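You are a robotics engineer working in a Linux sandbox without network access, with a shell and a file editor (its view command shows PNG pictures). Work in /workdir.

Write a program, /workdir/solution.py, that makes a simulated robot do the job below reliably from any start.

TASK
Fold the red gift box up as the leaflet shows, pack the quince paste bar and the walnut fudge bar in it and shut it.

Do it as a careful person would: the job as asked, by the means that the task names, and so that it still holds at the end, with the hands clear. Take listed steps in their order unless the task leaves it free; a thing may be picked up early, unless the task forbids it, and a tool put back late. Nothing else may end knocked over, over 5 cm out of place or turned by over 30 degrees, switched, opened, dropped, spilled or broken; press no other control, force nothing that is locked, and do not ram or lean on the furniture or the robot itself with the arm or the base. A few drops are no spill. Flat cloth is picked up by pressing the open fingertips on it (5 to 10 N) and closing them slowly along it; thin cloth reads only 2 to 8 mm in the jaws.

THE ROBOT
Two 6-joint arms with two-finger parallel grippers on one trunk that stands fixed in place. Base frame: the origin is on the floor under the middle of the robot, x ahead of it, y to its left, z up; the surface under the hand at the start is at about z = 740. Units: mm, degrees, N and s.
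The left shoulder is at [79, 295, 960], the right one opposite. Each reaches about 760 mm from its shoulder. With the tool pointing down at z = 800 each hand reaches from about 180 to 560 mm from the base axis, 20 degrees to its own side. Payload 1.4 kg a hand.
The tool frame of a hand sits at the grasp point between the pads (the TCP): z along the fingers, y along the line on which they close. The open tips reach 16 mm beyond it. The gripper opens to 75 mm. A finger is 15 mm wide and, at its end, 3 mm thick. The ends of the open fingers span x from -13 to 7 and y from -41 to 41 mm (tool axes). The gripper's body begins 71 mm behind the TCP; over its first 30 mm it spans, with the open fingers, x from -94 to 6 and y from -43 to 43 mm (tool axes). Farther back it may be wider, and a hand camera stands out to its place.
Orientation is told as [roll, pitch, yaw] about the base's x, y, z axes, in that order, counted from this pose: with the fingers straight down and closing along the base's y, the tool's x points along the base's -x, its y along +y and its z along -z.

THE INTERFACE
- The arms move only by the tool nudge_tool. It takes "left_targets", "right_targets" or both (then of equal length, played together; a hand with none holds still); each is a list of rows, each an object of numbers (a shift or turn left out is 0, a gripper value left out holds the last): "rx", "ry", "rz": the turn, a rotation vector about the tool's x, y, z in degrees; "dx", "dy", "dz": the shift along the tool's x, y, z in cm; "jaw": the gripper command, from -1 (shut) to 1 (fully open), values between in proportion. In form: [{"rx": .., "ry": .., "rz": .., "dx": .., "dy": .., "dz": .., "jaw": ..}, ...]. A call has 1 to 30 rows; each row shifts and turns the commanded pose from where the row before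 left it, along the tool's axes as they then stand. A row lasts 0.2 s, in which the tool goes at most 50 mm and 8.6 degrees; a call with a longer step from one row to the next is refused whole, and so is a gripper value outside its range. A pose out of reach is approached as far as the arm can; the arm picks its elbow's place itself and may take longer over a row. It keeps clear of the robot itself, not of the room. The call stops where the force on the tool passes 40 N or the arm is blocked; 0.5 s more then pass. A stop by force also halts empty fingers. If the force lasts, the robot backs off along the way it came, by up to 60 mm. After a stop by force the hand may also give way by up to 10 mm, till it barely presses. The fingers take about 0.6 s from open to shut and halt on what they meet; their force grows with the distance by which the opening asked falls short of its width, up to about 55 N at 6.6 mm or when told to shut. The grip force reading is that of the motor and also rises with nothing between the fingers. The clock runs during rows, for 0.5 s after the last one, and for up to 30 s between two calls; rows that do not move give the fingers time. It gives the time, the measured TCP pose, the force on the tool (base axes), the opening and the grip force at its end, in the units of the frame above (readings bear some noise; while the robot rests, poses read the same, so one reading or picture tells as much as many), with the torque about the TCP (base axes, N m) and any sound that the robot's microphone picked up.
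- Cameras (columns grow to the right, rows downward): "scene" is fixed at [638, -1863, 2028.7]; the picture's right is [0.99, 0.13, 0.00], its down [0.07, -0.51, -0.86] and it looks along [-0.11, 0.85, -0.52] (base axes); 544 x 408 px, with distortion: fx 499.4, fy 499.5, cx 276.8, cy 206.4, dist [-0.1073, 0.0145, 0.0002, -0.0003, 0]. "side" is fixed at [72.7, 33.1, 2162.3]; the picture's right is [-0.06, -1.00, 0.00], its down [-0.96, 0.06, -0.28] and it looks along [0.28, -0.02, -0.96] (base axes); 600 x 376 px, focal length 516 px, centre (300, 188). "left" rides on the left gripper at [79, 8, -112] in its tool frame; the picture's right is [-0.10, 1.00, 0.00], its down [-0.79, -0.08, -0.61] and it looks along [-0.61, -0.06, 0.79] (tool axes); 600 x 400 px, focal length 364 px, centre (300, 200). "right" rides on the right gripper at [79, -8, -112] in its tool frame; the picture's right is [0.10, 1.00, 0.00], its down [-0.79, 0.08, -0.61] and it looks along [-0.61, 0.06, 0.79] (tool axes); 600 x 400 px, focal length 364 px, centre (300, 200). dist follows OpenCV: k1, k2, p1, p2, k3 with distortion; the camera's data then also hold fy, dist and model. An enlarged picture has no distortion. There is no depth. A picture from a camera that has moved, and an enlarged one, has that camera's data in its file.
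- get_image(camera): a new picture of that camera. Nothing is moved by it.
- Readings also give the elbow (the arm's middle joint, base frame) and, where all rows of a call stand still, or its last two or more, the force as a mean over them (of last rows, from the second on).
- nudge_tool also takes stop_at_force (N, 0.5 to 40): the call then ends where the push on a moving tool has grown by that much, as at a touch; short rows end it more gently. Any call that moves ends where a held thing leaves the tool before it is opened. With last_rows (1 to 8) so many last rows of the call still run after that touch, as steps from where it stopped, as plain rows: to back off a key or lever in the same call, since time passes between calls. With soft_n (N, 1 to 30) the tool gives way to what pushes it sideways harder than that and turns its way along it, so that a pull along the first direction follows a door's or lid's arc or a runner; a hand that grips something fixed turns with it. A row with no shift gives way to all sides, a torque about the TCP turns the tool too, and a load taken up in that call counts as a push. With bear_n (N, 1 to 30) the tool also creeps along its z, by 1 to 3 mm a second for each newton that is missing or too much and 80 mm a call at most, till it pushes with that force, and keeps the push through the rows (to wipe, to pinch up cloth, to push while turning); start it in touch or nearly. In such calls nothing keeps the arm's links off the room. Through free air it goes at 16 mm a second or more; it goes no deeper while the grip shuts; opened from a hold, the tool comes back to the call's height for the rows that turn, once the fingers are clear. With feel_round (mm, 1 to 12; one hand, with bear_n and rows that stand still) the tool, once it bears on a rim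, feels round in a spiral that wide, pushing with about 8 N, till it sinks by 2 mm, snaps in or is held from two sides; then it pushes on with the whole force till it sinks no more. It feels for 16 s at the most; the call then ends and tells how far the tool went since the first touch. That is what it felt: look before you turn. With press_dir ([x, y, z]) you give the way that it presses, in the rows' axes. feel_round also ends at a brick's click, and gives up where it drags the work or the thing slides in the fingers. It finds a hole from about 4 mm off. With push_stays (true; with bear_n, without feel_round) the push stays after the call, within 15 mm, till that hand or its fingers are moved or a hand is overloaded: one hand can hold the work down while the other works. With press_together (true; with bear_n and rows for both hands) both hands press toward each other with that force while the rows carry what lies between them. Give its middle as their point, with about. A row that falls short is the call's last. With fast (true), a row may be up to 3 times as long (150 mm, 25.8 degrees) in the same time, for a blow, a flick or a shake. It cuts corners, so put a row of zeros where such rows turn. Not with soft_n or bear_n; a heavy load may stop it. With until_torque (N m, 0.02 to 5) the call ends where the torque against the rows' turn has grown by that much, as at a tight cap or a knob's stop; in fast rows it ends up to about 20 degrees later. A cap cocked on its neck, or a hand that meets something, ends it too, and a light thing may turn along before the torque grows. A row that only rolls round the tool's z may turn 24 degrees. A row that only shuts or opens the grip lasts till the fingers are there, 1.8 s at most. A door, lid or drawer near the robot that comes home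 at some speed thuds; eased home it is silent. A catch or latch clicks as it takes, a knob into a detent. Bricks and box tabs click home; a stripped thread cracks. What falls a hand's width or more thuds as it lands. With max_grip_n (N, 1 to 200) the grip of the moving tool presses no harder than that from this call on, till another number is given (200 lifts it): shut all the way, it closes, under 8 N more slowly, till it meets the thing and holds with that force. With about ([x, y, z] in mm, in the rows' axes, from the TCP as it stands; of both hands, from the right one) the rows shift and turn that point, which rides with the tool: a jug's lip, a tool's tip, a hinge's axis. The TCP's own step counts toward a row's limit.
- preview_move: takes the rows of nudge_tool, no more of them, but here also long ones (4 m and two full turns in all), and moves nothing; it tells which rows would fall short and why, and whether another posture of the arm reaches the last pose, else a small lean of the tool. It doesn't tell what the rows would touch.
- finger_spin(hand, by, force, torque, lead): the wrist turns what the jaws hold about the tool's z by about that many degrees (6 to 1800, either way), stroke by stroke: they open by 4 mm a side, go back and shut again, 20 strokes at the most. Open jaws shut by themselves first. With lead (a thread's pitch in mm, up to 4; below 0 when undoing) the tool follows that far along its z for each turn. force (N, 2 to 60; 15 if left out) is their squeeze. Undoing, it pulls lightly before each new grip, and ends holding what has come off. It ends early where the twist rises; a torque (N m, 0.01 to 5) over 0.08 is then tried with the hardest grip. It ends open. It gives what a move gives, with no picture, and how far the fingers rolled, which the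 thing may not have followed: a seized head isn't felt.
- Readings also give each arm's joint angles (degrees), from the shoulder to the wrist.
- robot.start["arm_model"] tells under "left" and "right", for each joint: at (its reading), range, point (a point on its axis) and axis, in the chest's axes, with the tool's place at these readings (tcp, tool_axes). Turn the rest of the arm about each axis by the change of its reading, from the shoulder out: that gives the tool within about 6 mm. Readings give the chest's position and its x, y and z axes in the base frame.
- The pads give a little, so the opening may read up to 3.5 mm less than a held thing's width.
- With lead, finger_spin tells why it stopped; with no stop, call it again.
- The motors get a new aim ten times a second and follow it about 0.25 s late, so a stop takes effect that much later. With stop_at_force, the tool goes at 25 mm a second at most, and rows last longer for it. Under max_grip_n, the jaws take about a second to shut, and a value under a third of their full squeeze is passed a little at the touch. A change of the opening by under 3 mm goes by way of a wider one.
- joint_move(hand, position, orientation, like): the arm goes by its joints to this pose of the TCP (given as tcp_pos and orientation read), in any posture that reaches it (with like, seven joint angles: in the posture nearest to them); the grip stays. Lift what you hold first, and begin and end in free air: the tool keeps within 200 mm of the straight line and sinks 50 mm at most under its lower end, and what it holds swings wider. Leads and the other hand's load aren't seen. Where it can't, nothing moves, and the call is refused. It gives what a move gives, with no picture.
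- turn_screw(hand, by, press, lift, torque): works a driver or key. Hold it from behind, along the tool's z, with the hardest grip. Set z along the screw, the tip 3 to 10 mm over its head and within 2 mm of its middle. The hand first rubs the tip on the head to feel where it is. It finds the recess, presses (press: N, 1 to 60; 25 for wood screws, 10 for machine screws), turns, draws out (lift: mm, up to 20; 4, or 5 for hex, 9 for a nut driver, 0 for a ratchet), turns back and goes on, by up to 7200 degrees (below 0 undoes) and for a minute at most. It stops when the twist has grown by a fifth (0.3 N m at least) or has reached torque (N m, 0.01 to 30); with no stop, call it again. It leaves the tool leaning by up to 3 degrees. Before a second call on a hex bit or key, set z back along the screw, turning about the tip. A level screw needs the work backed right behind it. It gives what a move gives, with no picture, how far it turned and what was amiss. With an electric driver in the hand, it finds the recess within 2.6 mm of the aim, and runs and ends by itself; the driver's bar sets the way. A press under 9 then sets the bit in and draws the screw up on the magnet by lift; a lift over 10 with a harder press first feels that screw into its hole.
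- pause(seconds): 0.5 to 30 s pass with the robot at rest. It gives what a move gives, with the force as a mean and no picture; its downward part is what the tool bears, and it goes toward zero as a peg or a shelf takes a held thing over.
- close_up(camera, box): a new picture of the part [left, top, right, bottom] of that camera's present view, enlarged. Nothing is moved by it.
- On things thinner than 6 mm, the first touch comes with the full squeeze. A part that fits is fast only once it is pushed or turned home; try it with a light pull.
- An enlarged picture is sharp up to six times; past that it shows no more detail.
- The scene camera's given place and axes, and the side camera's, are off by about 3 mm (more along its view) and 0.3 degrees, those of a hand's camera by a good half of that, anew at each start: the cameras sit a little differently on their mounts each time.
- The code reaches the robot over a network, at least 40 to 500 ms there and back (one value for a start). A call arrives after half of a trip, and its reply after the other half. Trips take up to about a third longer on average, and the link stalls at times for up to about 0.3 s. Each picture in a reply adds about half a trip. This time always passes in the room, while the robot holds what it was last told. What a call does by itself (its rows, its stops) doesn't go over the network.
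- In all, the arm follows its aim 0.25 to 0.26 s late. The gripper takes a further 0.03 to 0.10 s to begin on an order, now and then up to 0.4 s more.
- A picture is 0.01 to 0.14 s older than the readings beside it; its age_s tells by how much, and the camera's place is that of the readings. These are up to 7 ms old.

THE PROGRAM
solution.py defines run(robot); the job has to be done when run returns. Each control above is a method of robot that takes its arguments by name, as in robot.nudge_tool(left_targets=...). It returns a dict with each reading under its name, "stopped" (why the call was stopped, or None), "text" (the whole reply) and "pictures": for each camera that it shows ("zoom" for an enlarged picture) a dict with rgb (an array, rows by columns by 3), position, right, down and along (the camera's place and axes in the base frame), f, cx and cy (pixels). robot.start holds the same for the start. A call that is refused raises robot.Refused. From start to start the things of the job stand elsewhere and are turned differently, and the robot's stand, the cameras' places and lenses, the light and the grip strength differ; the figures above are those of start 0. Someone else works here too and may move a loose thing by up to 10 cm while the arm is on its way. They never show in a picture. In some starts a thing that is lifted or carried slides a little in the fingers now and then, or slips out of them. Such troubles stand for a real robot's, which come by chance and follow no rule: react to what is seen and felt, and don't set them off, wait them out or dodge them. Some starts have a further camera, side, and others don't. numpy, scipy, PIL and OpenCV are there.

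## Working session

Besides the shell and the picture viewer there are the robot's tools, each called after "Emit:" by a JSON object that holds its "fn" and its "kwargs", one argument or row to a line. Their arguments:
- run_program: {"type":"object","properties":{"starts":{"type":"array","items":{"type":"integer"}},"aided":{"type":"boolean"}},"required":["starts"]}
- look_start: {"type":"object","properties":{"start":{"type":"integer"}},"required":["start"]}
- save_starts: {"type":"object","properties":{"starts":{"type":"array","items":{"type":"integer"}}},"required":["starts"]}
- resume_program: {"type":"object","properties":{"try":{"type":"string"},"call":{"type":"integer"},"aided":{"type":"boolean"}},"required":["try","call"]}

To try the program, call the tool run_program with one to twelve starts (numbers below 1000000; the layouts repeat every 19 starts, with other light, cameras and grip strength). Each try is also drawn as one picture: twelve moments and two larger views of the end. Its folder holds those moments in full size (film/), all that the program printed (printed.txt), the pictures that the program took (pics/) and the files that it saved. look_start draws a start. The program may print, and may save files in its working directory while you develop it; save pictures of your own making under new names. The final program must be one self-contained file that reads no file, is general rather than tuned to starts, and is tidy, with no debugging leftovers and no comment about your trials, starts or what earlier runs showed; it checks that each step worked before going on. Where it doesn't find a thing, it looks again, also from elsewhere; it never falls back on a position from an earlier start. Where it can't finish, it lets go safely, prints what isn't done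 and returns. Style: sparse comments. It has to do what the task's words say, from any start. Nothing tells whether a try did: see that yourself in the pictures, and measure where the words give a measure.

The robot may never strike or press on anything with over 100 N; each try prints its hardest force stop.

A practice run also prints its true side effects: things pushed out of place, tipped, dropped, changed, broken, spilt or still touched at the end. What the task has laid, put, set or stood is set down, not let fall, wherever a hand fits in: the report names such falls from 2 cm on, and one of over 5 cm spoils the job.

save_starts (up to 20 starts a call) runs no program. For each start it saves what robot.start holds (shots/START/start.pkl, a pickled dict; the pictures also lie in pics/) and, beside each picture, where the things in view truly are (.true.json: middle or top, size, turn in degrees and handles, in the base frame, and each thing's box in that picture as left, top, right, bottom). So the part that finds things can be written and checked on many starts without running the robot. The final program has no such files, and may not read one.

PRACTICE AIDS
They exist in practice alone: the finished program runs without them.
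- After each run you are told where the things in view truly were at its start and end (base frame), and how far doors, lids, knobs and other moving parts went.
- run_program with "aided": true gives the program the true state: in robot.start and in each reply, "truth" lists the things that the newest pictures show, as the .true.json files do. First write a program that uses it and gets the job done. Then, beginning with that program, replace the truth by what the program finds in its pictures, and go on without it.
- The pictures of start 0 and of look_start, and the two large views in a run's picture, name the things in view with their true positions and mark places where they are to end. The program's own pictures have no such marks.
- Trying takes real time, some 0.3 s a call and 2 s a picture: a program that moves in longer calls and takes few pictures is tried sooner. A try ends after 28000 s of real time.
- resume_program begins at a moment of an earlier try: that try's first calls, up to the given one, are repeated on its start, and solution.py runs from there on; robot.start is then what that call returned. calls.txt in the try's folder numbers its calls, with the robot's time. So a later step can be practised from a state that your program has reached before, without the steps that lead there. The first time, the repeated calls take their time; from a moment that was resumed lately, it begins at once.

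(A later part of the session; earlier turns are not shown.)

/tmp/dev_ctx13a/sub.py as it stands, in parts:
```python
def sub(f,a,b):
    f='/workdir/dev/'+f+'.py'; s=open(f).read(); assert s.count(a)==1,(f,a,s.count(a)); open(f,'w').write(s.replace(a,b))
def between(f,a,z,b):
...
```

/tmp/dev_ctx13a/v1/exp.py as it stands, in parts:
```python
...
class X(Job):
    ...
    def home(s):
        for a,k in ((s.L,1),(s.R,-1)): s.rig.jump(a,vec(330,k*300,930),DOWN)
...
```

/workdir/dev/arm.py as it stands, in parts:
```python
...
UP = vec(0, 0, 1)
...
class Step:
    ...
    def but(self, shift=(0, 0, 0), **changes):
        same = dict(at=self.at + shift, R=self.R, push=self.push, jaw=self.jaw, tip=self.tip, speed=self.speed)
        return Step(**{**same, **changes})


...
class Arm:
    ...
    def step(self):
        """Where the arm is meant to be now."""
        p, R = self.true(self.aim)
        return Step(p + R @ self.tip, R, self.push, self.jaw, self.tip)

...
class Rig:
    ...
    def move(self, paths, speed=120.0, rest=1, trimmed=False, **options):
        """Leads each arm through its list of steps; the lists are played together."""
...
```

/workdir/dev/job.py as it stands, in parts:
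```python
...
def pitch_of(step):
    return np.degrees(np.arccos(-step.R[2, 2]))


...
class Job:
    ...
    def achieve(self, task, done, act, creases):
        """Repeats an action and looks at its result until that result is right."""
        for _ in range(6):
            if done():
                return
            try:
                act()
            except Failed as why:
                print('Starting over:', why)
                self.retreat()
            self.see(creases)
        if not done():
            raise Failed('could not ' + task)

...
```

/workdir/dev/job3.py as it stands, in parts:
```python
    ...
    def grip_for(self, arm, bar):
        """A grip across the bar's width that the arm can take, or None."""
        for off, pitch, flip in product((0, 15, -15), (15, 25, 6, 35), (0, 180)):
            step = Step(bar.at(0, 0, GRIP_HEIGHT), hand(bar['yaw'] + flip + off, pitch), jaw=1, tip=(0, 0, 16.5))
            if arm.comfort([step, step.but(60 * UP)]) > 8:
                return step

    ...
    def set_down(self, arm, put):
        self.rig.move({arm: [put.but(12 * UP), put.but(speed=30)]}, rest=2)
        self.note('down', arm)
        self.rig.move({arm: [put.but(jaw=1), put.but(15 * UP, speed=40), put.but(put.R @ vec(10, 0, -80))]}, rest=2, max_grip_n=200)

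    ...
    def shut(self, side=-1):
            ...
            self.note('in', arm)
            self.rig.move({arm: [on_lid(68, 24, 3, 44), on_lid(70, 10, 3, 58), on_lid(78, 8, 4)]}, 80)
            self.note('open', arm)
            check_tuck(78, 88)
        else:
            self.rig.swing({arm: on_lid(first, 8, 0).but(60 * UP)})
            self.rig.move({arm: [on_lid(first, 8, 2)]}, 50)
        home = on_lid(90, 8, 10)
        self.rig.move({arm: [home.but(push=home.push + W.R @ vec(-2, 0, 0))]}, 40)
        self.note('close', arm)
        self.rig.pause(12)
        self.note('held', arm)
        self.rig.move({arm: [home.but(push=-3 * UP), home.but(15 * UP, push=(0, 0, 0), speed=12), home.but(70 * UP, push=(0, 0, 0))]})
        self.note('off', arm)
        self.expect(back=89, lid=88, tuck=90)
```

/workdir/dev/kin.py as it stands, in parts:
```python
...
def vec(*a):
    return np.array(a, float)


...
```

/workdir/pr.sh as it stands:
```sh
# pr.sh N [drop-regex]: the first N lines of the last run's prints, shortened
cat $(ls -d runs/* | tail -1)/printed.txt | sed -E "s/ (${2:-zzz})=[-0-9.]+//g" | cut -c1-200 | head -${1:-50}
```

```bash
cd /workdir; cat dev/arm.py
```

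```text
PLAY = np.radians([0.2, 0.0, 0.0, 0.12, 0.18, 0.18])
LAG = vec(0.1, 0.1, 0.1, 0.6, 0.6, 0.6)
STIFF = vec(80, 80, 80, 40, 10, 10) * 1000
TIP = vec(0, 0, 16)
UP = vec(0, 0, 1)
MIDDLE = vec(400, 0, TABLE)
HAND = np.array([(x, y, -82, 12) for x in (-83, -44, -5) for y in (-32, 0, 32)]
                + [(-44.5, 0, z, 31) for z in (-105, -135, -170)]
                + [(79, 0, -112, 20), (40, 0, -118, 9), (5, 0, -124, 9)], float)


FINGER = np.array([(x, y, z) for z, back, thick in ((16.5, -7, 3), (-25, -40, 18), (-52, -90, 32), (-75, -94, 32))
                   for x in (7, back) for y in (0, thick)], float)
BODY = np.array(list(product((-94, 12), (-60, 60), (-64, -110))), float)
BALL = np.array([unit(d) for d in product((-1, 0, 1), repeat=3) if any(d)])


class Failed(Exception):
    pass


class Step:
    """A pose of a hand, told by a working point on it (`tip`, tool axes), and the force to exert there."""

    def __init__(self, at, R, push=(0, 0, 0), jaw=None, tip=TIP, speed=None):
        self.at, self.R, self.push, self.jaw, self.tip, self.speed = at, R, vec(*push), jaw, vec(*tip), speed
        self.p = at - R @ self.tip

    def but(self, shift=(0, 0, 0), **changes):
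        same = dict(at=self.at + shift, R=self.R, push=self.push, jaw=self.jaw, tip=self.tip, speed=self.speed)
        return Step(**{**same, **changes})


def hand(camera, pitch=0.0, roll=0.0):
    """Fingers down with the camera at that azimuth; the body then leans to the tool's y (roll) and x (pitch)."""
    return turn((0, 0, 1), camera - 180) @ DOWN @ turn((1, 0, 0), roll) @ turn((0, 1, 0), -pitch)


class Frame:
    """Axes that lie in the box's plane. They may be mirrored, so that one routine serves both sides."""

    def __init__(self, box, first=(1, 0), second=(0, 1), origin=(0, 0)):
        self.R, self.t = box.R @ np.c_[(*first, 0), (*second, 0), UP], box.at(*origin)
        self.flip = vec(1, round(np.linalg.det(self.R)), 1)

    def moved(self, origin, axis=(0, 0, 1), angle=0.0):
        new = copy(self)
        new.R, new.t = self.R @ turn(axis, angle), self.at(*origin)
        return new

    def at(self, *xyz):
        return self.R @ vec(*xyz) + self.t

    def local(self, p):
        return (p - self.t) @ self.R

    def __call__(self, at, R, push=(0, 0, 0), jaw=None, tip=TIP, speed=None):
        return Step(self.at(*at), self.R @ R * self.flip, self.R @ vec(*push), jaw, self.flip * tip, speed)

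    def under(self, x, radius, angle, R, inward=0.0, normal=0.0, **more):
        """A step on the outside of a panel that is raised by `angle` about the first axis."""
        c, s = np.cos(np.radians(angle)), np.sin(np.radians(angle))
        out, n = vec(0, -c, s), vec(0, s, c)
        return self(vec(x, 0, CARD / 2) + radius * out - CARD / 2 * n, R, normal * n - inward * out, **more)


class Arm:
    """One arm: its calibration, and the command that leads it through the joints' friction."""

    def __init__(self, name, start):
        self.name, self.sign = name, 1 if name == 'left' else -1
        self.chain = Chain(start['arm_model'][name], vec(*start['chest position']))
        self.cal = np.zeros(18)
        self.band = np.radians([0.25, 1.15, 1.1, 1.2, 0.9, 0.8])
        self.jaw = 1.0
        self.read(start)
        self.sent = p, R = self.chain.fk(self.q)[:2]
        self.rest_at(self.q)
        view = View(start['pictures'][name])
        self.mount = R.T @ (view.p - p), R.T @ view.R

    def rest_at(self, q):
        self.aim, self.want, self.side, self.trim = q, q, np.zeros(6), np.zeros(6)
        self.push, self.tip = np.zeros(3), TIP

    def read(self, reply):
        n = self.name
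        q = np.radians(np.array(reply[n + '_joint angles'])[REAL])
        self.q = self.chain.ik(vec(*reply[n + '_tcp_pos']), from_rpy(reply[n + '_orientation']), q, False)[0]
        self.force = vec(*reply[n + '_wrist_force'])
        self.width = reply[n + '_width']

    def true(self, q, side=0.0, cal=None):
        cal = self.cal if cal is None else cal
        p, R = self.chain.fk(q + np.radians(cal[:6]) - PLAY * side)[:2]
        E = expm(np.radians(cal[9:12]))
        return E @ (p - MIDDLE) + MIDDLE + cal[6:9], E @ R

    def pose(self):
        return self.true(self.q, self.side)

    def point(self):
        p, R = self.pose()
        return p + R @ self.tip

    def step(self):
        """Where the arm is meant to be now."""
        p, R = self.true(self.aim)
        return Step(p + R @ self.tip, R, self.push, self.jaw, self.tip)

    def jacobian(self):
        _, R, J, _ = self.chain.fk(self.aim)
        return np.vstack([J[:3] + np.cross(J[3:].T, R @ self.tip).T, J[3:]])

    def camera(self, q, side=0.0, cal=None):
        cal = self.cal if cal is None else cal
        p, R = self.true(q, side, cal)
        return p + R @ (self.mount[0] + cal[12:15]), R @ self.mount[1] @ expm(np.radians(cal[15:]))

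    def parked(self):
        return Step(vec(330, 320 * self.sign, 980), hand(180, 25))

    def peer(self, at, distance, azimuth, pitch):
        """The pose from which the camera sees `at` between the open fingers."""
        R = hand(azimuth, pitch)
        ray = R @ self.mount[1] @ unit((0, -0.16, 1))
        return Step(at - distance * ray - R @ self.mount[0], R, jaw=1, tip=(0, 0, 0))

    def eye_on(self, at, distance):
        """The same with a straight wrist, from the side of the shoulder."""
        x, y, _ = self.chain.points[0] - at
        return self.peer(at, distance, np.degrees(np.arctan2(y, x)), np.clip((self.distance(at) - 400) / 9, -8, 30))

    def joints(self, p, R, near):
        E, off = expm(np.radians(self.cal[9:12])), np.radians(self.cal[:6])
        q = self.chain.ik(E.T @ (p - MIDDLE - self.cal[6:9]) + MIDDLE, E.T @ R, near + off, False)
        return q[0] - off, q[1]

    def solve(self, p, R):
        """Joints for a true pose, elbow up, whatever the present posture."""
        q = self.joints(p, R, np.radians([25, 30, 95, 45, 90, 0]))[0]
        q[5] = (q[5] + np.pi) % (2 * np.pi) - np.pi
        return self.joints(p, R, q)

    def distance(self, p):
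        return np.linalg.norm((p - self.chain.points[0])[:2])

    def easy(self, p):
        """The orientation with a straight wrist at p, leaning outward only as far as the reach demands."""
        x, y, _ = self.chain.points[0] - p
        return hand(np.degrees(np.arctan2(y, x)), np.clip((self.distance(p) - 450) * 0.27, 0, 35))

    def balls(self, q):
        """Spheres (x, y, z, radius) round the hand without its fingertips, its camera and the forearm."""
        p, R = self.true(q)
        points = self.chain.fk(q)[3]
        points = points + (p + R @ vec(-44.5, 0, -131) - points[5])
        out = [np.c_[p + HAND[:, :3] @ R.T, HAND[:, 3]], np.r_[points[4], 42], np.r_[points[3], 42]]
        out += [np.r_[points[3] + (points[2] - points[3]) * s, 40] for s in (0.2, 0.4, 0.6, 0.8, 1)]
        return np.vstack(out)

    def solids(self):
        """The hand and the forearm as they stand now, in convex parts."""
        p, R = self.pose()
        parts = [(FINGER + (0, self.width / 2, 0)) * (1, s, 1) for s in (1, -1)] + [BODY]
        return [p + part @ R.T for part in parts] + [ball[:3] + (ball[3] + 5) * BALL for ball in self.balls(self.q)]

    def room(self, q):
        return np.degrees(np.minimum(q - self.chain.lo, self.chain.hi - q).min())

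    def fits(self, q, margin=0):
        """Whether these joints keep within their limits, the elbow bent and the arm off the table and the robot's platform."""
        x, _, z, radius = self.balls(q).T
        to_trunk = np.hypot(np.maximum(x - 180, 0), np.maximum(np.abs(z - 865) - 40, 0))
        return self.room(q) >= 0 and q[2] > 0.45 and (z - radius).min() >= TABLE and (to_trunk - radius).min() >= margin

    def reach(self, step, near=None):
        """Joints for a step. Where they don't fit, the hand leans a little to or from the shoulder."""
        axis = np.cross(step.at - self.chain.points[0], UP)
        for lean in sorted(range(-8, 15, 2), key=abs):
            R = turn(axis, lean) @ step.R
            p = step.at - R @ step.tip
            q, miss = self.solve(p, R) if near is None else self.joints(p, R, near)
            if miss < 1 and self.fits(q):
                if lean: lean_note(self, step, lean)
                return q
        raise Failed('the %s hand cannot reach %s' % (self.name, step.at.round()) + dbg(self, q, miss))

    def level_way(self, goal):
        """Steps along the straight line in the joints' space, but all at the goal's height."""
        end = self.reach(goal)
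        poses = [self.true(self.aim + (end - self.aim) * s) for s in np.linspace(0, 1, 6)[1:]]
        return [Step(vec(*(p + R @ goal.tip)[:2], goal.at[2]), R, tip=goal.tip) for p, R in poses]

    def comfort(self, steps):
        """The least room, in degrees, that the joints keep to their limits at these steps."""
        return min(self.room(q) - 10 * miss - 90 * (not self.fits(q)) for step in steps for q, miss in [self.solve(step.p, step.R)])

    def command(self, q):
        """The next command, which takes the joints to q and bends their springs for the wanted push."""
        lead, self.aim = LAG * (q - self.aim), q
        want = q + self.trim
        self.side, self.want = np.clip(self.side + (want - self.want) / np.radians(0.25), -1, 1), want
        bend = self.jacobian()[:3].T @ self.push / STIFF
        qc = np.clip(want + bend + (self.band + PLAY) * self.side + lead, self.chain.lo + 0.01, self.chain.hi - 0.01)
        return *self.chain.fk(qc)[:2], self.jaw

    def row(self, p, R, jaw):
        p0, R0 = self.sent
        d, w = R0.T @ (p - p0), logm(R0.T @ R)
        k = min(1, 48 / max(np.linalg.norm(d), 1e-9), 0.147 / max(np.linalg.norm(w), 1e-9))
        self.sent = p0 + R0 @ d * k, R0 @ expm(w * k)
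        values = np.r_[d * k / 10, np.degrees(w * k), jaw]
        return dict(zip(('dx', 'dy', 'dz', 'rx', 'ry', 'rz', 'jaw'), map(float, values)))


class Rig:
    def __init__(self, robot):
        self.robot = robot
        self.left, self.right = Arm('left', robot.start), Arm('right', robot.start)
        self.arms = self.left, self.right
        self.last, self.heard = robot.start, ''

    def order(self, control, **arguments):
        try:
            reply = self.last = control(**arguments)
        except self.robot.Refused as why:
            self.stand()
            raise Failed(str(why))
        for arm in self.arms:
            arm.read(reply)
        return reply

    def jump(self, arm, p, R):
        q = arm.joints(p, R, arm.q)[0]
        p, R = arm.chain.fk(q)[:2]
        self.order(self.robot.joint_move, hand=arm.name, position=p.tolist(), orientation=to_rpy(R).tolist())
        arm.sent = p, R
        arm.rest_at(q)

    def play(self, commands, **options):
        """Sends the commands. Card that gives way in the jaws stops a call, which is then taken up again."""
        while count := min(30, len(next(iter(commands.values())))):
            rows = {arm.name + '_targets': [arm.row(*c) for c in track[:count]] for arm, track in commands.items()}
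            reply = self.order(self.robot.nudge_tool, **rows, **options)
            self.heard += ' '.join(re.findall('heard:.*', reply['text']))
            why = reply['stopped'] or ''
            if 'left the tool' in why:
                done = int(re.search(r'row (\d+)', why)[1])
                left = len(next(iter(commands.values()))) - done
                commands = {arm: (commands[arm][done - 1:] if arm in commands else [(*arm.sent, arm.jaw)] * (left + 1))
                            for arm in self.arms}
                commands = {arm: track[:1] + track for arm, track in commands.items()}
                for arm in self.arms:
                    arm.sent = arm.chain.fk(arm.q)[:2]
            elif why or 'out of reach' in reply['text']:
                self.stand()
                raise Failed(why or re.search('.*out of reach.*', reply['text'])[0])
            else:
                commands = {arm: track[count:] for arm, track in commands.items()}

    def stand(self):
        for arm in self.arms:
            arm.sent = arm.chain.fk(arm.q)[:2]
            arm.rest_at(arm.q)

    def move(self, paths, speed=120.0, rest=1, trimmed=False, **options):
        """Leads each arm through its list of steps; the lists are played together."""
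        now, tracks = {arm: (arm.step(), arm.aim) for arm in paths}, {arm: [] for arm in paths}
        for goals in zip(*paths.values()):
            n, legs = 1, []
            for arm, goal in zip(paths, goals):
                here, pace = now[arm][0], goal.speed or speed
                start, twist = here.p + here.R @ goal.tip, logm(here.R.T @ goal.R)
                goal = goal.but(jaw=here.jaw) if goal.jaw is None else goal
                legs.append((arm, here, goal, start, twist))
                n = max(n, np.linalg.norm(goal.at - start) / (0.2 * pace), np.linalg.norm(goal.push - here.push) / 5,
                        np.degrees(np.linalg.norm(twist)) / min(6.5, 0.15 * pace), 1.5 * abs(goal.jaw - here.jaw))
            n = int(np.ceil(n - 0.05))
            for arm, here, goal, start, twist in legs:
                q = now[arm][1]
                for s in np.arange(1, n + 1) / n:
                    q = arm.reach(Step(start + (goal.at - start) * s, here.R @ expm(twist * s), tip=goal.tip), q)
                    jaw = here.jaw + (goal.jaw - here.jaw) * (s - 1 / n)
                    tracks[arm].append((q, here.push + (goal.push - here.push) * s, jaw, goal.tip))
                now[arm] = goal, q
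        rows = {arm: [] for arm in paths}
        for arm, track in tracks.items():
            last, q = now[arm]
            for q, arm.push, arm.jaw, arm.tip in track + [(q, last.push, last.jaw, last.tip)] * rest:
                arm.trim = arm.trim * (1 if trimmed else 0.7)
                rows[arm].append(arm.command(q))
        self.play(rows, **options)

    def settle(self, arms, within=1.0, tries=2, loose=None, gain=0.9):
        """Trims the commands until the working points are where they are meant to be, except along `loose`."""
        for _ in range(tries):
            rows = {}
            for arm in arms:
                goal = arm.step()
                e, w = goal.at - arm.point(), logm(goal.R @ arm.pose()[1].T)
                if loose is not None:
                    e = e - loose * (e @ loose)
                if np.linalg.norm(e) > within or np.linalg.norm(w) > 0.025 * within:
                    arm.trim = arm.trim + gain * np.linalg.solve(arm.jacobian(), np.r_[e, w])
                    rows[arm] = [arm.command(arm.aim) for _ in range(2)]
            if not rows:
                break
            self.play(rows)

    def swing(self, goals, speed=250.0, rest=1):
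        """Takes the arms through free air to these steps, straight in the joints' space."""
        ends = {arm: arm.reach(goal) for arm, goal in goals.items()}
        n = 1
        for arm, q in ends.items():
            poses = [arm.true(arm.aim + (q - arm.aim) * s) for s in np.linspace(0, 1, 11)]
            for a, b in zip(poses, poses[1:]):
                n = max(n, 10 * np.linalg.norm(b[0] - a[0]) / (0.18 * speed), 10 * np.degrees(np.linalg.norm(logm(a[1].T @ b[1]))) / 7.5)
            arm.push, arm.trim, arm.tip = np.zeros(3), np.zeros(6), goals[arm].tip
            if goals[arm].jaw is not None:
                arm.jaw = goals[arm].jaw
        steps = np.linspace(0, 1, int(np.ceil(n)) + 1)[1:].tolist() + [1] * rest
        self.play({arm: [arm.command(q0 + (q - q0) * s) for q0 in [arm.aim] for s in steps] for arm, q in ends.items()})

    def pause(self, seconds):
        self.order(self.robot.pause, seconds=seconds)

    def solids(self):
        return self.left.solids() + self.right.solids()

    def overview(self):
        return View(self.robot.get_image(camera='scene')['pictures']['scene'])

    def look(self, arm):
        view = View(self.robot.get_image(camera=arm.name)['pictures'][arm.name])
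        R = view.R @ arm.mount[1].T
        view.arm, view.side = arm, arm.side.copy()
        view.q = arm.chain.ik(view.p - R @ arm.mount[0], R, arm.q, False)[0]
        view.p, view.R = arm.camera(view.q, view.side)
        view.cover(self.solids())
        return view


CAL_SPREAD = vec(3, 3, 3, 4, 3, 3, 12, 12, 12, 1, 1, 1, 1.7, 1.7, 1.7, 0.2, 0.2, 0.2)


def sight(view, box):
    """The camera's pose in the flat blank's frame, from the blank's outline; None if it isn't seen well."""
    fit = Fit([view], climb(lambda box: view.agreement(box, None, False), box, 16, 3, 0.5)[0])
    fit.refine(dict(x=40, y=40, yaw=10), (25, 5), (40, 30, 20, 12, 8, 5, 3, 3))
    if fit.close >= 110 and fit.share > 0.7:
        return fit.box.local(view.p + fit.shifts[0, :3]), fit.box.R.T @ expm(np.radians(fit.shifts[0, 3:])) @ view.R


def calibrate(sights, box, spread=(30, 30, 3)):
    """Fits both arms' errors and the blank's place to the sights. Returns the blank and each sight's miss."""
    arms = list(dict.fromkeys(view.arm for view, _ in sights))

    def unpack(x):
        return (box.but(**{n: box[n] + d * s for n, d, s in zip(('x', 'y', 'yaw'), x, spread)}),
                dict(zip(arms, x[3:].reshape(-1, 18) * CAL_SPREAD)))

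    def errors(x):
        model, cals = unpack(x)
        out = []
        for view, (p, R) in sights:
            p1, R1 = view.arm.camera(view.q, view.side, cals[view.arm])
            p2, R2 = model.at(*p), model.R @ R
            out.append(np.r_[p1 - p2 + (R1 - R2)[:, 2] * 160, np.degrees(logm(R1 @ R2.T)) * 4])
        return np.r_[np.ravel(out), 0.7 * x]

    fit = least_squares(errors, np.zeros(3 + 18 * len(arms)))
    box, cals = unpack(fit.x)
    for arm in arms:
        arm.cal = cals[arm]
    return box, np.linalg.norm(fit.fun[:6 * len(sights)].reshape(-1, 6), axis=1)


SURVEY = [(65, 90, 35, 380), (15, 75, -70, 290), (50, 112, 70, 290), (55, 66, -60, 290), (15, 103, 0, 270), (52, 66, 45, 290)]


def survey_step(arm, at, wrist, distance):
    """A pose with the given wrist angles that has `at` near the middle of the picture, well off the table and the trunk."""
    def miss(q):
        p, R = arm.camera(np.r_[q, np.radians(wrist)])
        return p + R[:, 2] * distance - at - (ahead, 0, 0)
    for ahead, distance in sorted(product(range(0, 161, 40), range(distance, 450, 15)), key=sum):
        q = np.r_[least_squares(miss, np.radians([25, 20, 100])).x, np.radians(wrist)]
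        p, R = arm.true(q)
        if p[2] > TABLE + 85 and p[0] > 215 and arm.camera(q)[0][0] > 110 and arm.fits(q, 25):
            return Step(p, R, jaw=1, tip=(0, 0, 0))
    raise Failed('no pose to look from')
```

```bash
cd /workdir; cat dev/vis.py; cat dev/dry.py
```

```text
class Box:
    """Where a thing lies on the table and, for the box, how far each crease is folded."""

    def __init__(self, x, y, yaw, **folds):
        self.state = dict(x=x, y=y, yaw=yaw, **folds)
        self.R, self.t = turn((0, 0, 1), yaw), vec(x, y, TABLE)

    def __getitem__(self, name):
        return self.state.get(name, 0.0)

    def but(self, **changes):
        return Box(**{**self.state, **changes})

    def at(self, u, v, w=0.0):
        return self.R @ vec(u, v, w) + self.t

    def local(self, p):
        return (p - self.t) @ self.R

    @cached_property
    def panels(self):
        return {name: (self.R @ R, self.R @ t + self.t) for name, (R, t) in panel_poses(self.state).items()}

    @cached_property
    def stacked(self):
        return tuple(map(np.array, zip(*self.panels.values())))

    def on_rim(self, points, which=slice(None)):
        """Takes points beside the rim's samples from the flat blank into the base frame."""
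        R, t = (a[RIM_PANEL[which]] for a in self.stacked)
        return np.einsum('nij,nj->ni', R, points) + t


class View:
    """A picture without distortion and its camera's pose."""

    def __init__(self, picture):
        self.f, self.c = picture['f'], vec(picture['cx'], picture['cy'])
        self.rgb = picture['rgb']
        if 'dist' in picture:
            K = np.array([[self.f, 0, self.c[0] - 0.5], [0, picture['fy'], self.c[1] - 0.5], [0, 0, 1]])
            self.rgb = cv2.undistort(self.rgb, K, np.array(picture['dist'], float))
        self.p = vec(*picture['position'])
        self.R = Rotation.from_matrix(np.c_[picture['right'], picture['down'], picture['along']]).as_matrix()
        self.smooth = cv2.GaussianBlur(self.rgb.astype(np.float32), (0, 0), 0.8)
        r, g, b = np.moveaxis(self.smooth, 2, 0)
        self.excess = r - np.maximum(g, b)
        self.red = self.excess / (r + 15)
        self.kraft = cv2.morphologyEx((g - b) / (r + 20), cv2.MORPH_TOPHAT, np.ones((7, 7)))
        self.slope = np.gradient(np.log(r + 15))[::-1]
        self.cover([])

    def cover(self, solids):
        """Marks where these convex solids hide the table."""
        solids = [solid for solid in solids if ((solid - self.p) @ self.R[:, 2]).min() > 15]
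        self.hidden = cv2.dilate(self.outline(solids), np.ones((9, 9)))
        self.evidence = np.where(self.red > 0.42, 1, self.hidden - np.float32(1)).astype(np.float32)

    @cached_property
    def tint(self):
        """The colours relative to those of the table."""
        return self.smooth / (np.median(self.smooth[(self.hidden == 0) & (self.red < 0.42)], axis=0) + 1)

    @cached_property
    def wrapper(self):
        r, g, b = np.moveaxis(self.tint, 2, 0)
        return (r - b > 0.36 * (r + 0.1)) & (g - b > 0.165 * (r + 0.1)) & (g > 0.38 * r) & (self.hidden == 0)

    def project(self, X, shift=None):
        p, R = self.p, self.R
        if shift is not None:
            p, R = p + shift[:3], expm(np.radians(shift[3:])) @ R
        d = (X - p) @ R
        return self.f * d[..., :2] / np.maximum(d[..., 2:], 5.0) + self.c

    def sample(self, image, x, outside=np.nan):
        return map_coordinates(image, [x[..., 1] - 0.5, x[..., 0] - 0.5], order=1, cval=outside)

    def outline(self, solids, shift=None):
        mask = np.zeros(self.red.shape, np.uint8)
        for solid in solids:
            corners = np.int32(np.clip(self.project(solid, shift) - 0.5, -2e4, 2e4) * 8)
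            cv2.fillConvexPoly(mask, cv2.convexHull(corners), 1, shift=3)
        return mask

    def silhouette(self, box, shift=None):
        return self.outline([corners @ R.T + t for corners, R, t in zip(CORNERS, *box.stacked)], shift)

    def rims(self, box, shift):
        """The rim's samples in sight: their numbers, pixels and outward normals, and whether a cut shows its brown core there."""
        P, (R, t) = box.on_rim(RIM), box.stacked
        eye = (self.p - t)[:, None] @ R
        ray = (P - t[:, None]) @ R - eye
        s = (CARD / 2 - eye[..., 2]) / (ray[..., 2] + 1e-9)
        behind = (panel_at(eye + s[..., None] * ray) == np.arange(len(R))[:, None]) & (s > 0) & (s < 0.99)
        x = self.project(P, shift)
        i = np.flatnonzero(~behind.any(0) & (self.sample(self.hidden, x, 1) == 0))
        out, ahead = (box.on_rim(RIM[i] + d, i) for d in (RIM_OUT[i], np.cross(RIM_OUT[i], (0, 0, 1))))
        n = (self.project(ahead, shift) - x[i])[:, ::-1] * (-1, 1)
        n *= (np.sign(((self.project(out, shift) - x[i]) * n).sum(1)) / (np.linalg.norm(n, axis=1) + 1e-9))[:, None]
        facing = ((out - P[i]) * (self.p - P[i])).sum(1) / np.linalg.norm(self.p - P[i], axis=1)
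        return i, x[i], n, RIM_CUT[i] & (facing > 0.4)

    def agreement(self, box, shift, edges):
        """How well the box covers the red, and, if asked, how well its rims lie on edges; in square pixels."""
        score = float((self.evidence * self.silhouette(box, shift)).sum())
        if edges:
            _, x, n, core = self.rims(box, shift)
            line = x + vec(-2, 0, 2)[:, None, None] * n
            step = np.abs(sum(self.sample(slope, line, 0) * across for slope, across in zip(self.slope, n.T))).max(0)
            ridge = self.sample(self.kraft, line[:, core], 0).max(0)
            score += 10 * (np.minimum(step / 0.06, 1) - 0.4).sum() + 25 * (np.minimum(ridge / 0.09, 1) - 0.5).sum()
        return score

    def matches(self, box, shift, reach):
        """Pairs rim points with the nearest brown ridge or, on the outline, the nearest end of the red.

        Returns their numbers, points, normals and partners, and how many were sought."""
        i, x, n, core = self.rims(box, shift)
        up = self.project(box.on_rim(RIM[i] + vec(0, 0, CARD / 2), i), shift) - x
        face = np.sign((up * n).sum(1))[:, None]
        mask = self.silhouette(box, shift)
        border = np.all([self.sample(mask, x + face * up + d * n, 1) == 0 for d in (2.5, 5)], 0)
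        core &= reach < 10
        steps = np.arange(-reach - 4, reach + 4.01, 0.5)
        line = x[:, None] + steps[:, None] * n[:, None]
        red, kraft, hidden = (self.sample(image, line, outside) for image, outside in ((self.red, np.nan), (self.kraft, 0), (self.hidden, 1)))
        ends = (red[:, 7:-8] > 0.42) & (red[:, 8:-7] <= 0.42) & (red[:, 15:] < 0.33) & (hidden[:, 15:] == 0)
        ridges = (kraft[:, 7:-8] > 0.05) & (kraft[:, 7:-8] >= kraft[:, 6:-9]) & (kraft[:, 7:-8] > kraft[:, 8:-7])
        core &= ridges.any(1) | ~border
        hits = np.where(core[:, None], ridges, ends & border[:, None])
        j = np.flatnonzero(hits.any(1))
        k = np.where(hits[j], np.abs(steps[7:-8]), 1e9).argmin(1) + 7
        window = steps[k, None] + np.arange(-2, 3.1, 0.5)
        fall = np.maximum(-np.diff(self.sample(self.excess, x[j, None] + window[..., None] * n[j, None], 0)), 1e-6) ** 2
        offset = np.where(core[j], steps[k], (fall * (window[:, 1:] - 0.25)).sum(1) / fall.sum(1))
        P = RIM[i] + face * ~core[:, None] * vec(0, 0, CARD / 2)
        return i[j], P[j], n[j], x[j] + offset[:, None] * n[j], (core | border).sum()


def climb(score, thing, step, finest, turning):
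    """Slides and turns a thing, in ever finer steps, to where it scores best."""
    best = score(thing)
    while step > finest:
        tries = [thing.but(**{name: thing[name] + s * step * k}) for name, k in (('x', 1), ('y', 1), ('yaw', turning)) for s in (1, -1)]
        scores = [score(other) for other in tries]
        if max(scores) > best:
            best, thing = max(scores), tries[np.argmax(scores)]
        else:
            step /= 2
    return thing, best


class Fit:
    """The box as some views show it, and the small shifts of their cameras."""

    def __init__(self, views, box):
        self.views, self.box, self.shifts = views, box, np.zeros((len(views), 6))
        self.close, self.share = 0, 0.0

    def score(self, box, edges=True):
        return sum(view.agreement(box, shift, edges) for view, shift in zip(self.views, self.shifts))

    def scan(self, name, angles):
        """Takes the crease's best angle; it has to be clearly better to be far from the present one."""
        now = self.box[name]
        self.box = max((self.box.but(**{name: angle}) for angle in [now, *angles]),
                       key=lambda box: self.score(box) - min(120, 6 * abs(box[name] - now)))

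    def refine(self, free, slack, reaches):
        """Fits the `free` values (name: spread) and each camera's pose (spread `slack`) to the edges."""
        start, names = self.box, list(free)
        spread = np.r_[list(free.values()), np.repeat(np.array(slack * len(self.views), float), 3)]
        x = np.r_[np.zeros(len(names)), self.shifts.ravel()] / spread

        def unpack(x):
            x = x * spread
            return start.but(**{n: start[n] + d for n, d in zip(names, x)}), x[len(names):].reshape(-1, 6)

        def errors(x):
            box, shifts = unpack(x)
            return np.concatenate([((view.project(box.on_rim(P, i), shift) - to) * n).sum(1)
                                   for view, shift, (i, P, n, to, _) in zip(self.views, shifts, found)])
        for reach in reaches:
            found = [view.matches(self.box, shift, reach) for view, shift in zip(self.views, self.shifts)]
            for _ in range(3):
                e = errors(x)
                J = np.array([errors(x + d) - e for d in np.eye(len(x)) * 1e-4]).T * 1e4
                w = 0.3 / (max(reach / 5, 0.7) ** 2 + e ** 2)
                x = x - np.linalg.solve(J.T @ (J * w[:, None]) + np.eye(len(x)), J.T @ (w * e) + x)
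            self.box, self.shifts = unpack(x)
        self.close = (np.abs(errors(x)) < 1.5).sum()
        self.share = self.close / max(sum(match[-1] for match in found), 60)


SIDE_STATES = (0, 0, 0), (43, 5, 5), (51, 54, 59), (90, 52, 63), (90, 80, 100)


def follow_box(views, box, names):
    """Finds the box near its expected state; the named creases may have any angle."""
    starts = [box]
    for n in 'LR':
        if 'inner' + n in names:
            starts = [box.but(**dict(zip(('outer' + n, 'top' + n, 'inner' + n), state))) for state in SIDE_STATES]
    fits = [Fit(views, start) for start in starts]
    place = {'x': 20, 'y': 20, 'yaw': 10}
    for fit in fits:
        fit.box = climb(lambda box: fit.score(box, False), fit.box, 24, 2, 0.5)[0]
        fit.refine(place, (1.5, 0.3), (8, 5))
    fit = max(fits, key=lambda fit: fit.score(fit.box))
    for offset in 0, 2:
        for name in names:
            if 'inner' not in name:
                fit.scan(name, np.arange(-20, 125, 4) + offset)
        fit.refine({**place, **{name: 6 if name in names else 1.5 for name in CREASES}}, (1.5, 0.3), (8, 5, 3))
        if fit.share > 0.8:
            break
    return fit


def hunt_box(views, box):
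    """The box's rough place when it is far from where it was."""
    fit = Fit(views, box)
    starts = [box.but(x=box['x'] + dx, y=box['y'] + dy, yaw=box['yaw'] + by)
              for dx, dy, by in product((-100, 0, 100), (-130, 0, 130), (-45, 0, 45))]
    return max((climb(lambda box: fit.score(box, False), start, 32, 5, 0.5) for start in starts), key=lambda result: result[1])[0]


def table_grid(around, span, step, height):
    x, y = np.meshgrid(*[np.arange(-span, span + 1, step)] * 2)
    return np.dstack([around[0] + x, around[1] + y, np.full_like(x, TABLE + height)])


def search_blank(views):
    """The flat blank's rough place, by template, and the share of it that shows red."""
    grid = table_grid((600, 0), 680, 4.0, CARD)
    seen = [view.sample(view.evidence, view.project(grid), 0) for view in views]
    score = np.float32(np.max(seen, 0) + 0.3 * np.minimum(np.min(seen, 0), 0) * (np.max(seen, 0) <= 0))
    best = 0.0, None
    for yaw in range(-180, 180, 5):
        shape = np.zeros((161, 161), np.float32)
        for panel in PANELS.values():
            outline = np.array(panel[3]) @ turn((0, 0, 1), yaw)[:2, :2].T
            cv2.fillPoly(shape, [np.int32(np.round(outline / 4 + 80))], 1)
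        kernel = 2 * shape - cv2.dilate(shape, np.ones((9, 9)))
        _, top, _, (i, j) = cv2.minMaxLoc(cv2.filter2D(score, -1, kernel, borderType=cv2.BORDER_CONSTANT))
        top /= np.abs(kernel).sum()
        if top > best[0]:
            best = top, Box(*grid[j, i, :2], yaw)
    return best[1], best[0]


BAR = np.array(list(product((-45, 45), (-26, 26), (0, 19))), float)


def match_bars(views, around, span, height):
    """How well a wrapper round a label fits each spot at that height; the spots, the scores and the yaws."""
    grid = table_grid(around, span + 60, 3.0, height)
    seen = np.mean([view.sample(cv2.blur(np.float32(2.0 * view.wrapper - 1 + view.hidden), (3, 3)), view.project(grid), 0) for view in views], 0)
    scores = []
    for yaw in range(0, 180, 12):
        u, v, _ = np.abs(np.moveaxis(table_grid((0, 0), 75, 3.0, 0) @ turn(UP, yaw), 2, 0))
        label, top, near, far = ((u < a) & (v < b) for a, b in ((25, 14), (44, 25), (52, 33), (64, 45)))
        parts = (top & ((u > 32) | (v > 20)), 0.5), (label, -0.2), (far & ~near, -0.3)
        kernel = np.float32(sum(part * weight / part.sum() for part, weight in parts))
        scores.append(cv2.filter2D(np.float32(seen), -1, kernel, borderType=cv2.BORDER_CONSTANT))
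    return grid, np.max(scores, 0), 12 * np.argmax(scores, 0)


def fit_bar(view, bar):
    """Slides and turns a bar till it covers the wrapper near it best. Returns it and how well they overlap."""
    def overlap(bar):
        mask = view.outline([BAR @ bar.R.T + bar.t]) > view.hidden
        return (mask & region).sum() / ((mask | region).sum() + 1)
    for margin in 1.3, 1.12:
        part = view.outline([BAR * (margin, margin, 1) @ bar.R.T + bar.t]) & view.wrapper
        part = cv2.morphologyEx(part, cv2.MORPH_OPEN, np.ones((2, 2)))
        if not part.any():
            return bar, 0.0
        region = cv2.fillConvexPoly(part, cv2.convexHull(cv2.findNonZero(part)), 1) > view.hidden
        bar, score = climb(overlap, bar, 4, 0.4, 1.0)
    return bar, score


def search_bars(view, around, span):
    """The bars on the table within `span` of a point, the clearest first, each with its wrapper's shade."""
    grid, scores, yaws = match_bars([view], around, span, 19)
    found = []
    while scores.max() > 0.55 and len(found) < 4:
        _, _, _, (i, j) = cv2.minMaxLoc(scores)
        bar, overlap = fit_bar(view, Box(*grid[j, i, :2], yaws[j, i]))
        if overlap > 0.8:
            face, label = (view.outline([BAR[1::2] * (k, k, 1) @ bar.R.T + bar.t]) > 0 for k in (1, 0.5))
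            found.append(bar.but(shade=np.median(view.smooth[face & view.wrapper, 0]) / np.percentile(view.smooth[label, 0], 75)))
        cv2.circle(scores, (i, j), 25, 0, -1)
    return found


def count_bars(views, box):
    """The number of bars in the box, by the height at which both views agree on the top one."""
    scores = [match_bars(views, box.t, 0, CARD + 19 * n)[1].max() for n in (1, 2)]
    return int(np.argmax([0.4] + scores))
"""dry run of solution.py against a kinematic stand-in: prints reach warnings and clearances"""
import pickle,sys,numpy as np,builtins,os
ns={}; exec(open('solution.py').read(),ns); exec(open('dev/geo.py').read(),ns)
st=pickle.load(open(f'shots/{sys.argv[1]}/start.pkl','rb'))
import json,glob
st['truth']=[t for f in glob.glob(f'shots/{sys.argv[1]}/pics/*.true.json') for t in json.load(open(f))['things']]
def where():
    import traceback
    return '/'.join(f'{f.name}:{f.lineno}' if i==0 else f.name for i,f in enumerate([f for f in traceback.extract_stack() if f.filename=='<string>' and f.name not in('g','order','carry','play','<lambda>','achieve','move')][::-1][:2]))
class Fake:
    class Refused(Exception): pass
    def __init__(s):
        s.start=st; s.r={k:v for k,v in st.items() if k not in('pictures','truth')}; s.r['text']='heard: click, click'; s.t=0
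        s.ch={h:ns['Chain'](st['arm_model'][h],np.array(st['chest position'])) for h in ('left','right')}
        s.pose={h:(np.array(st[h+'_tcp_pos']),ns['from_rpy'](st[h+'_orientation'])) for h in s.ch}; s.q={h:s.ch[h].q0 for h in s.ch}
        s.arms={h:ns['Arm'](h,st) for h in s.ch}
        if ns['STATE']:
            import base64,zlib
            d=pickle.loads(zlib.decompress(base64.b64decode(ns['STATE'])))
            for h in s.ch: s.q[h]=d[h]['aim']; s.put(h,*d[h]['sent']); s.arms[h].cal=d[h]['cal']
    def put(s,h,p,R):
        s.pose[h]=p,R; s.q[h]=s.ch[h].ik(p,R,s.q[h])[0]; q=np.degrees(s.q[h])
        s.r.update({h+'_tcp_pos':list(p),h+'_orientation':list(ns['to_rpy'](R)),h+'_joint angles':list(np.insert(q,2,0))})
    def joint_move(s,hand,position,orientation,**k):
        s.put(hand,np.array(position),ns['from_rpy'](orientation)); return dict(s.r)
    def nudge_tool(s,left_targets=None,right_targets=None,**k):
        m=1e9; worst={}; s.bar={25:1,200:0}.get(k.get('max_grip_n'),getattr(s,'bar',0))
        for i in range(len(left_targets or right_targets)):
            for h,rows in (('left',left_targets),('right',right_targets)):
                if rows:
                    r=rows[i];p,R=s.pose[h]; s.r[h+'_width']=max(rows[i]['jaw']*37.5+37.5,51 if s.bar else 2.7); s.put(h,p+R@np.array([r.get(k,0) for k in('dx','dy','dz')])*10,R@ns['expm'](np.radians([r.get(k,0) for k in('rx','ry','rz')])))
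            for h,rows in (('left',left_targets),('right',right_targets)):
                if rows and 'JOB' in ns:
                    p,R=s.arms[h].true(s.q[h]); P,Lb=ns['cloud'](ns['Step'](p,R,tip=(0,0,0)),rows[i]['jaw'])
                    B=s.arms[h].balls(s.q[h])[-7:]; P=np.vstack([P[::2]]+[b[:3]+b[3]*ns['SPH'][::2] for b in B]); Lb=np.r_[Lb[::2],['arm']*(7*60)]
                    keep=(Lb!='tip')&(P[:,2]<1000); P,Lb=P[keep],Lb[keep]
                    if len(P) and not np.any(ns['JOB'].arms[h=='right'].push):
                      for name,(Rp,t) in ns['JOB'].box.panels.items():
                        near=abs((P-t)@Rp[:,2])<8
                        if near.any():
                            d=ns['panel_dist'](P[near],name,Rp,t)[0]; j=d.argmin()
                            if d[j]<4 and i>1: worst.setdefault((h[0],name,str(Lb[near][j])),i)
            a,b=[s.arms[h].balls(s.q[h]) for h in s.ch]; a[15:,3]+=12; b[15:,3]+=12; a[:15,3]-=4; b[:15,3]-=4
            m=min(m,(np.linalg.norm(a[:,None,:3]-b[None,:,:3],axis=2)-a[:,None,3]-b[None,:,3]).min()); s.t+=.2
        s.t+=.7
        if worst and os.environ.get('HIT'): builtins.print('call',ns['JOB'].robot.n,where(),'touch',' '.join('/'.join(k)+'@%d'%i for k,i in worst.items()))
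        if m<14: builtins.print('ARMS CLOSE',where(),round(m),np.round(s.pose['left'][0]),np.round(s.pose['right'][0]))
        return dict(s.r)
    def get_image(s,camera,**k): s.t+=.3; return dict(stopped=None,pictures={camera:st['pictures'][camera]})
    def close_up(s,camera,**k): s.t+=.3; return dict(stopped=None,pictures={'zoom':st['pictures'][camera]})
    def pause(s,seconds): s.t+=seconds; return dict(s.r)
ns['print']=lambda *a: builtins.print(*a) if (len(sys.argv)>2 or str(a[0]).startswith(('REACH','==','Starting'))) else None
ns['Arm'].pose=lambda s:s.true(s.aim)
ns["DRY"]=True; f=Fake(); os.chdir('/tmp'); ns['run'](f); print('sim time',f.t)
```

```bash
cd /workdir; cp -r dev /tmp/dev_ctx14a; cat dev/sub.py; python3 - <<'P'
import sys; sys.path.insert(0,'/workdir/dev')
from sub import *
sub('job3',"""        self.rig.move({arm: [put.but(jaw=1), put.but(15 * UP, speed=40), put.but(put.R @ vec(10, 0, -80))]}, rest=2, max_grip_n=200)""",
"""        free = put.but(jaw=1)
        self.rig.move({arm: [free, free, free.but(15 * UP, speed=40), free.but(free.R @ vec(10, 0, -80))]}, rest=2, max_grip_n=200)""")
sub('job',"np.degrees(np.arccos(-step.R[2, 2]))","np.degrees(np.arcsin(-step.R[2, 0]))")
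sub('job3',"""product((0, 15, -15), (15, 25, 6, 35), (0, 180)):""","""product((0, 15, -15), (15, 25, 6, 35, 0, -7, -14), (0, 180)):""")
sub('job3',"step.but(60 * UP)]) > 8:","step.but(60 * UP)]) > 4:")
sub('job3',"self.rig.move({arm: [home.but(push=home.push + W.R @ vec(-2, 0, 0))]}, 40)","self.rig.move({arm: [home.but(push=home.push + W.R @ vec(-2, 0, 0))]}, 14)")
sub('job',"for _ in range(6):\n            if done():","for _ in range(10):\n            if done():")
P
sh pr.sh 84 'slide|see' | head -60
```

```text
def sub(f,a,b):
    f='/workdir/dev/'+f+'.py'; s=open(f).read(); assert s.count(a)==1,(f,a,s.count(a)); open(f,'w').write(s.replace(a,b))
def between(f,a,z,b):
    f='/workdir/dev/'+f+'.py'; s=open(f).read(); assert s.count(a)==1,(f,a,s.count(a)); i=s.index(a); j=s.index(z,i) if z else len(s); open(f,'w').write(s[:i]+b+s[j:])
== lean right 2 [ 330. -330. 1005.]
== lean right 4 [ 295. -330. 1005.]
cal {'x': np.float64(339.46898903129784), 'y': np.float64(72.63642637666757), 'yaw': np.float64(-63.21388811396192)} ([345.0, 61.0, 741.0], -65.0, 0) [[-1.7, 0.8, -0.0, 4.6, 1.8, 4.8, 8.7, 0.5, 2.5, -
{'quince paste bar': (array([269.8, 332. , 740. ]), 0, np.float32(0.81), ([288.0, 321.0, 749.0], -3.0)), 'walnut fudge bar': (array([ 331.7, -324.7,  740. ]), 122, np.float32(0.51), ([330.0, -336.0, 7
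MARK clear_quince_paste_bar_away 40 t 80.7 real 109
bar 42 quince moved 2 at 270 332 -1 ([288.0, 321.0, 749.0], -3.0)
coaxed l 44 tip (-254 70 72) err (0 1 -2) F (-1 -1 -3) w0.2 |  box 345,61,741 -65 0
bar 46 quince moved 99 at 266 358 18 ([283.0, 348.0, 749.0], 17.0)
bar 48 quince moved 4 at 265 360 19 ([283.0, 348.0, 749.0], 17.0)
coaxed l 50 tip (-309 84 71) err (-2 2 -1) F (1 0 -2) w0.0 |  box 345,61,741 -65 0
bar 52 quince moved 106 at 268 336 2 ([282.0, 321.0, 749.0], -1.0)
bar 54 quince moved 5 at 266 333 2 ([282.0, 321.0, 749.0], -1.0)
coaxed l 56 tip (-259 67 71) err (1 1 -1) F (-1 0 -3) w0.0 |  box 345,61,741 -65 0
bar 58 quince moved 99 at 258 359 22 ([274.0, 350.0, 749.0], 20.0)
bar 60 quince moved 3 at 256 361 22 ([274.0, 350.0, 749.0], 20.0)
coaxed l 62 tip (-299 77 72) err (1 1 -2) F (-1 0 -2) w0.1 |  box 345,61,741 -65 0
bar 64 quince moved 97 at 239 383 43 ([257.0, 374.0, 749.0], 42.0)
Starting over: the quince paste bar cannot be taken
see 73 sh 0.90/537 at 338 72 -63 d -7 11 1.6 
MARK clear_walnut_fudge_bar_away 73 t 149.2 real 195
bar 75 walnut moved 6 at 335 -326 123 ([330.0, -336.0, 749.0], 119.0)
over bar r 77 tip (345 -174 33) err (1 1 -1) F (0 0 -2) w74.8 |  box 345,61,741 -65 0
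bar 78 walnut moved 5 at 337 -327 122 ([330.0, -336.0, 749.0], 119.0)
gripped r 80 tip (345 -174 6) err (3 2 1) F (0 1 3) w51.7 |  box 345,61,741 -65 0
down r 83 tip (389 -203 6) err (4 3 1) F (-1 0 6) w51.7 |  box 345,61,741 -65 0
bar 85 walnut moved 353 at 413 -394 73 ([293.0, -375.0, 820.0], 162.0)
see 89 sh 0.89/538 at 339 72 -63 d -6 11 1.7 
MARK lay_blank_ready 89 t 178.4 real 238
slide l 91 tip (-111 227 16) err (3 -3 0) F (0 0 1) w0.0 |  box 345,61,741 -65 0
slide r 91 tip (135 -65 14) err (2 0 2) F (1 0 3) w0.0 |  box 345,61,741 -65 0
glance 93 0 gain 0 of 174403
slide l 94 tip (-101 220 0) err (4 -5 -2) F (0 7 3) w0.0 |  box 348,65,742 -64 0
slide r 94 tip (126 -60 3) err (6 -5 -5) F (1 -4 1) w0.0 |  box 348,65,742 -64 0
slide l 95 tip (-102 218 -1) err (-19 0 -1) F (4 3 0) w0.0 |  box 284,-37,742 -45 0
slide r 95 tip (201 105 3) err (25 12 -5) F (0 2 5) w0.0 |  box 284,-37,742 -45 0
slide l 96 tip (-136 219 83) err (1 4 -3) F (0 -1 -2) w0.0 |  box 284,-37,742 -45 0
slide r 96 tip (237 109 78) err (4 3 2) F (-2 -2 -2) w0.0 |  box 284,-37,742 -45 0
see 99 sh 0.76/457 at 280 -28 -43 d -4 9 2.0 
see 102 sh 0.69/432 at 281 -28 -43 d -3 9 2.0 
slide l 104 tip (-107 230 14) err (1 -1 2) F (0 -1 1) w0.0 |  box 284,-37,742 -45 0
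slide r 104 tip (140 -61 13) err (0 3 3) F (1 -1 1) w0.0 |  box 284,-37,742 -45 0
glance 106 0 gain 0 of 183856
slide l 107 tip (-100 217 -2) err (-2 6 0) F (-5 1 1) w0.0 |  box 284,-38,742 -45 0
slide r 107 tip (133 -53 0) err (2 2 -2) F (2 -5 3) w0.0 |  box 284,-38,742 -45 0
slide l 108 tip (-97 226 -1) err (-7 1 -1) F (3 0 0) w0.0 | outerR=0.5 box 395,-43,742 -15 0
slide r 108 tip (136 -43 3) err (9 7 -5) F (2 0 4) w0.0 | outerR=0.5 box 395,-43,742 -15 0
slide l 109 tip (-116 238 83) err (1 0 -3) F (0 0 -3) w0.0 | outerR=0.5 box 395,-43,742 -15 0
slide r 109 tip (153 -47 79) err (3 1 1) F (0 1 -2) w0.0 | outerR=0.5 box 395,-43,742 -15 0
see 112 sh 0.77/524 at 391 -31 -13 d -4 12 2.3 
MARK raise_back_wall 112 t 221.8 real 310
glance 115 0 gain 0 of 85844
hold r 116 tip (-36 -65 1) err (2 2 -2) F (-2 -6 29) w0.0 |  box 395,-42,741 -15 0
engaged l 118 tip (-50 287 -2) err (2 2 0) F (-2 5 5) w75.4 |  box 395,-42,742 -15 0
scoop up l 119 tip (-49 282 49) err (2 -4 -1) F (-3 8 -2) w75.4 | back=5 lid=9 tuck=4 box 395,-42,742 -15 0
scoop l 120 tip (-46 303 27) err (-3 0 -1) F (0 -1 1) w75.4 | wingL=0.8 tuck=1.0 box 395,-42,742 -15 0
engaged l 122 tip (-51 286 -2) err (3 3 0) F (-3 5 1) w75.4 | wingL=0.8 tuck=1.0 box 395,-42,742 -15 0
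under l 123 tip (-48 273 34) err (2 -6 1) F (-4 -2 1) w75.4 | front=3 wingL=0.8 back=4 lid=4 tuck=1.5 box 395,-42,744 -15 3
whole l 125 tip (-45 173 238) err (1 4 -3) F (0 2 -2) w75.4 | outerL=4 front=36 wingL=0.8 back=12 outerR=4 lid=10 tuck=2.5 box 393,-52,773 -15 36
hold r 129 tip (-27 2 1) err (-6 -5 -2) F (-2 -7 22) w0.0 | outerL=0.7 front=13 wingL=0.7 back=13 outerR=0.7 lid=10 tuck=3 box 391,-44,741 -15 0
curl top l 130 tip (-38 27 211) err (3 3 0) F (-2 4 -2) w75.4 | outerL=0.7 front=13 wingL=0.7 back=92 outerR=0.7 lid=10 tuck=4 box 392,-44,741 -15 0
```

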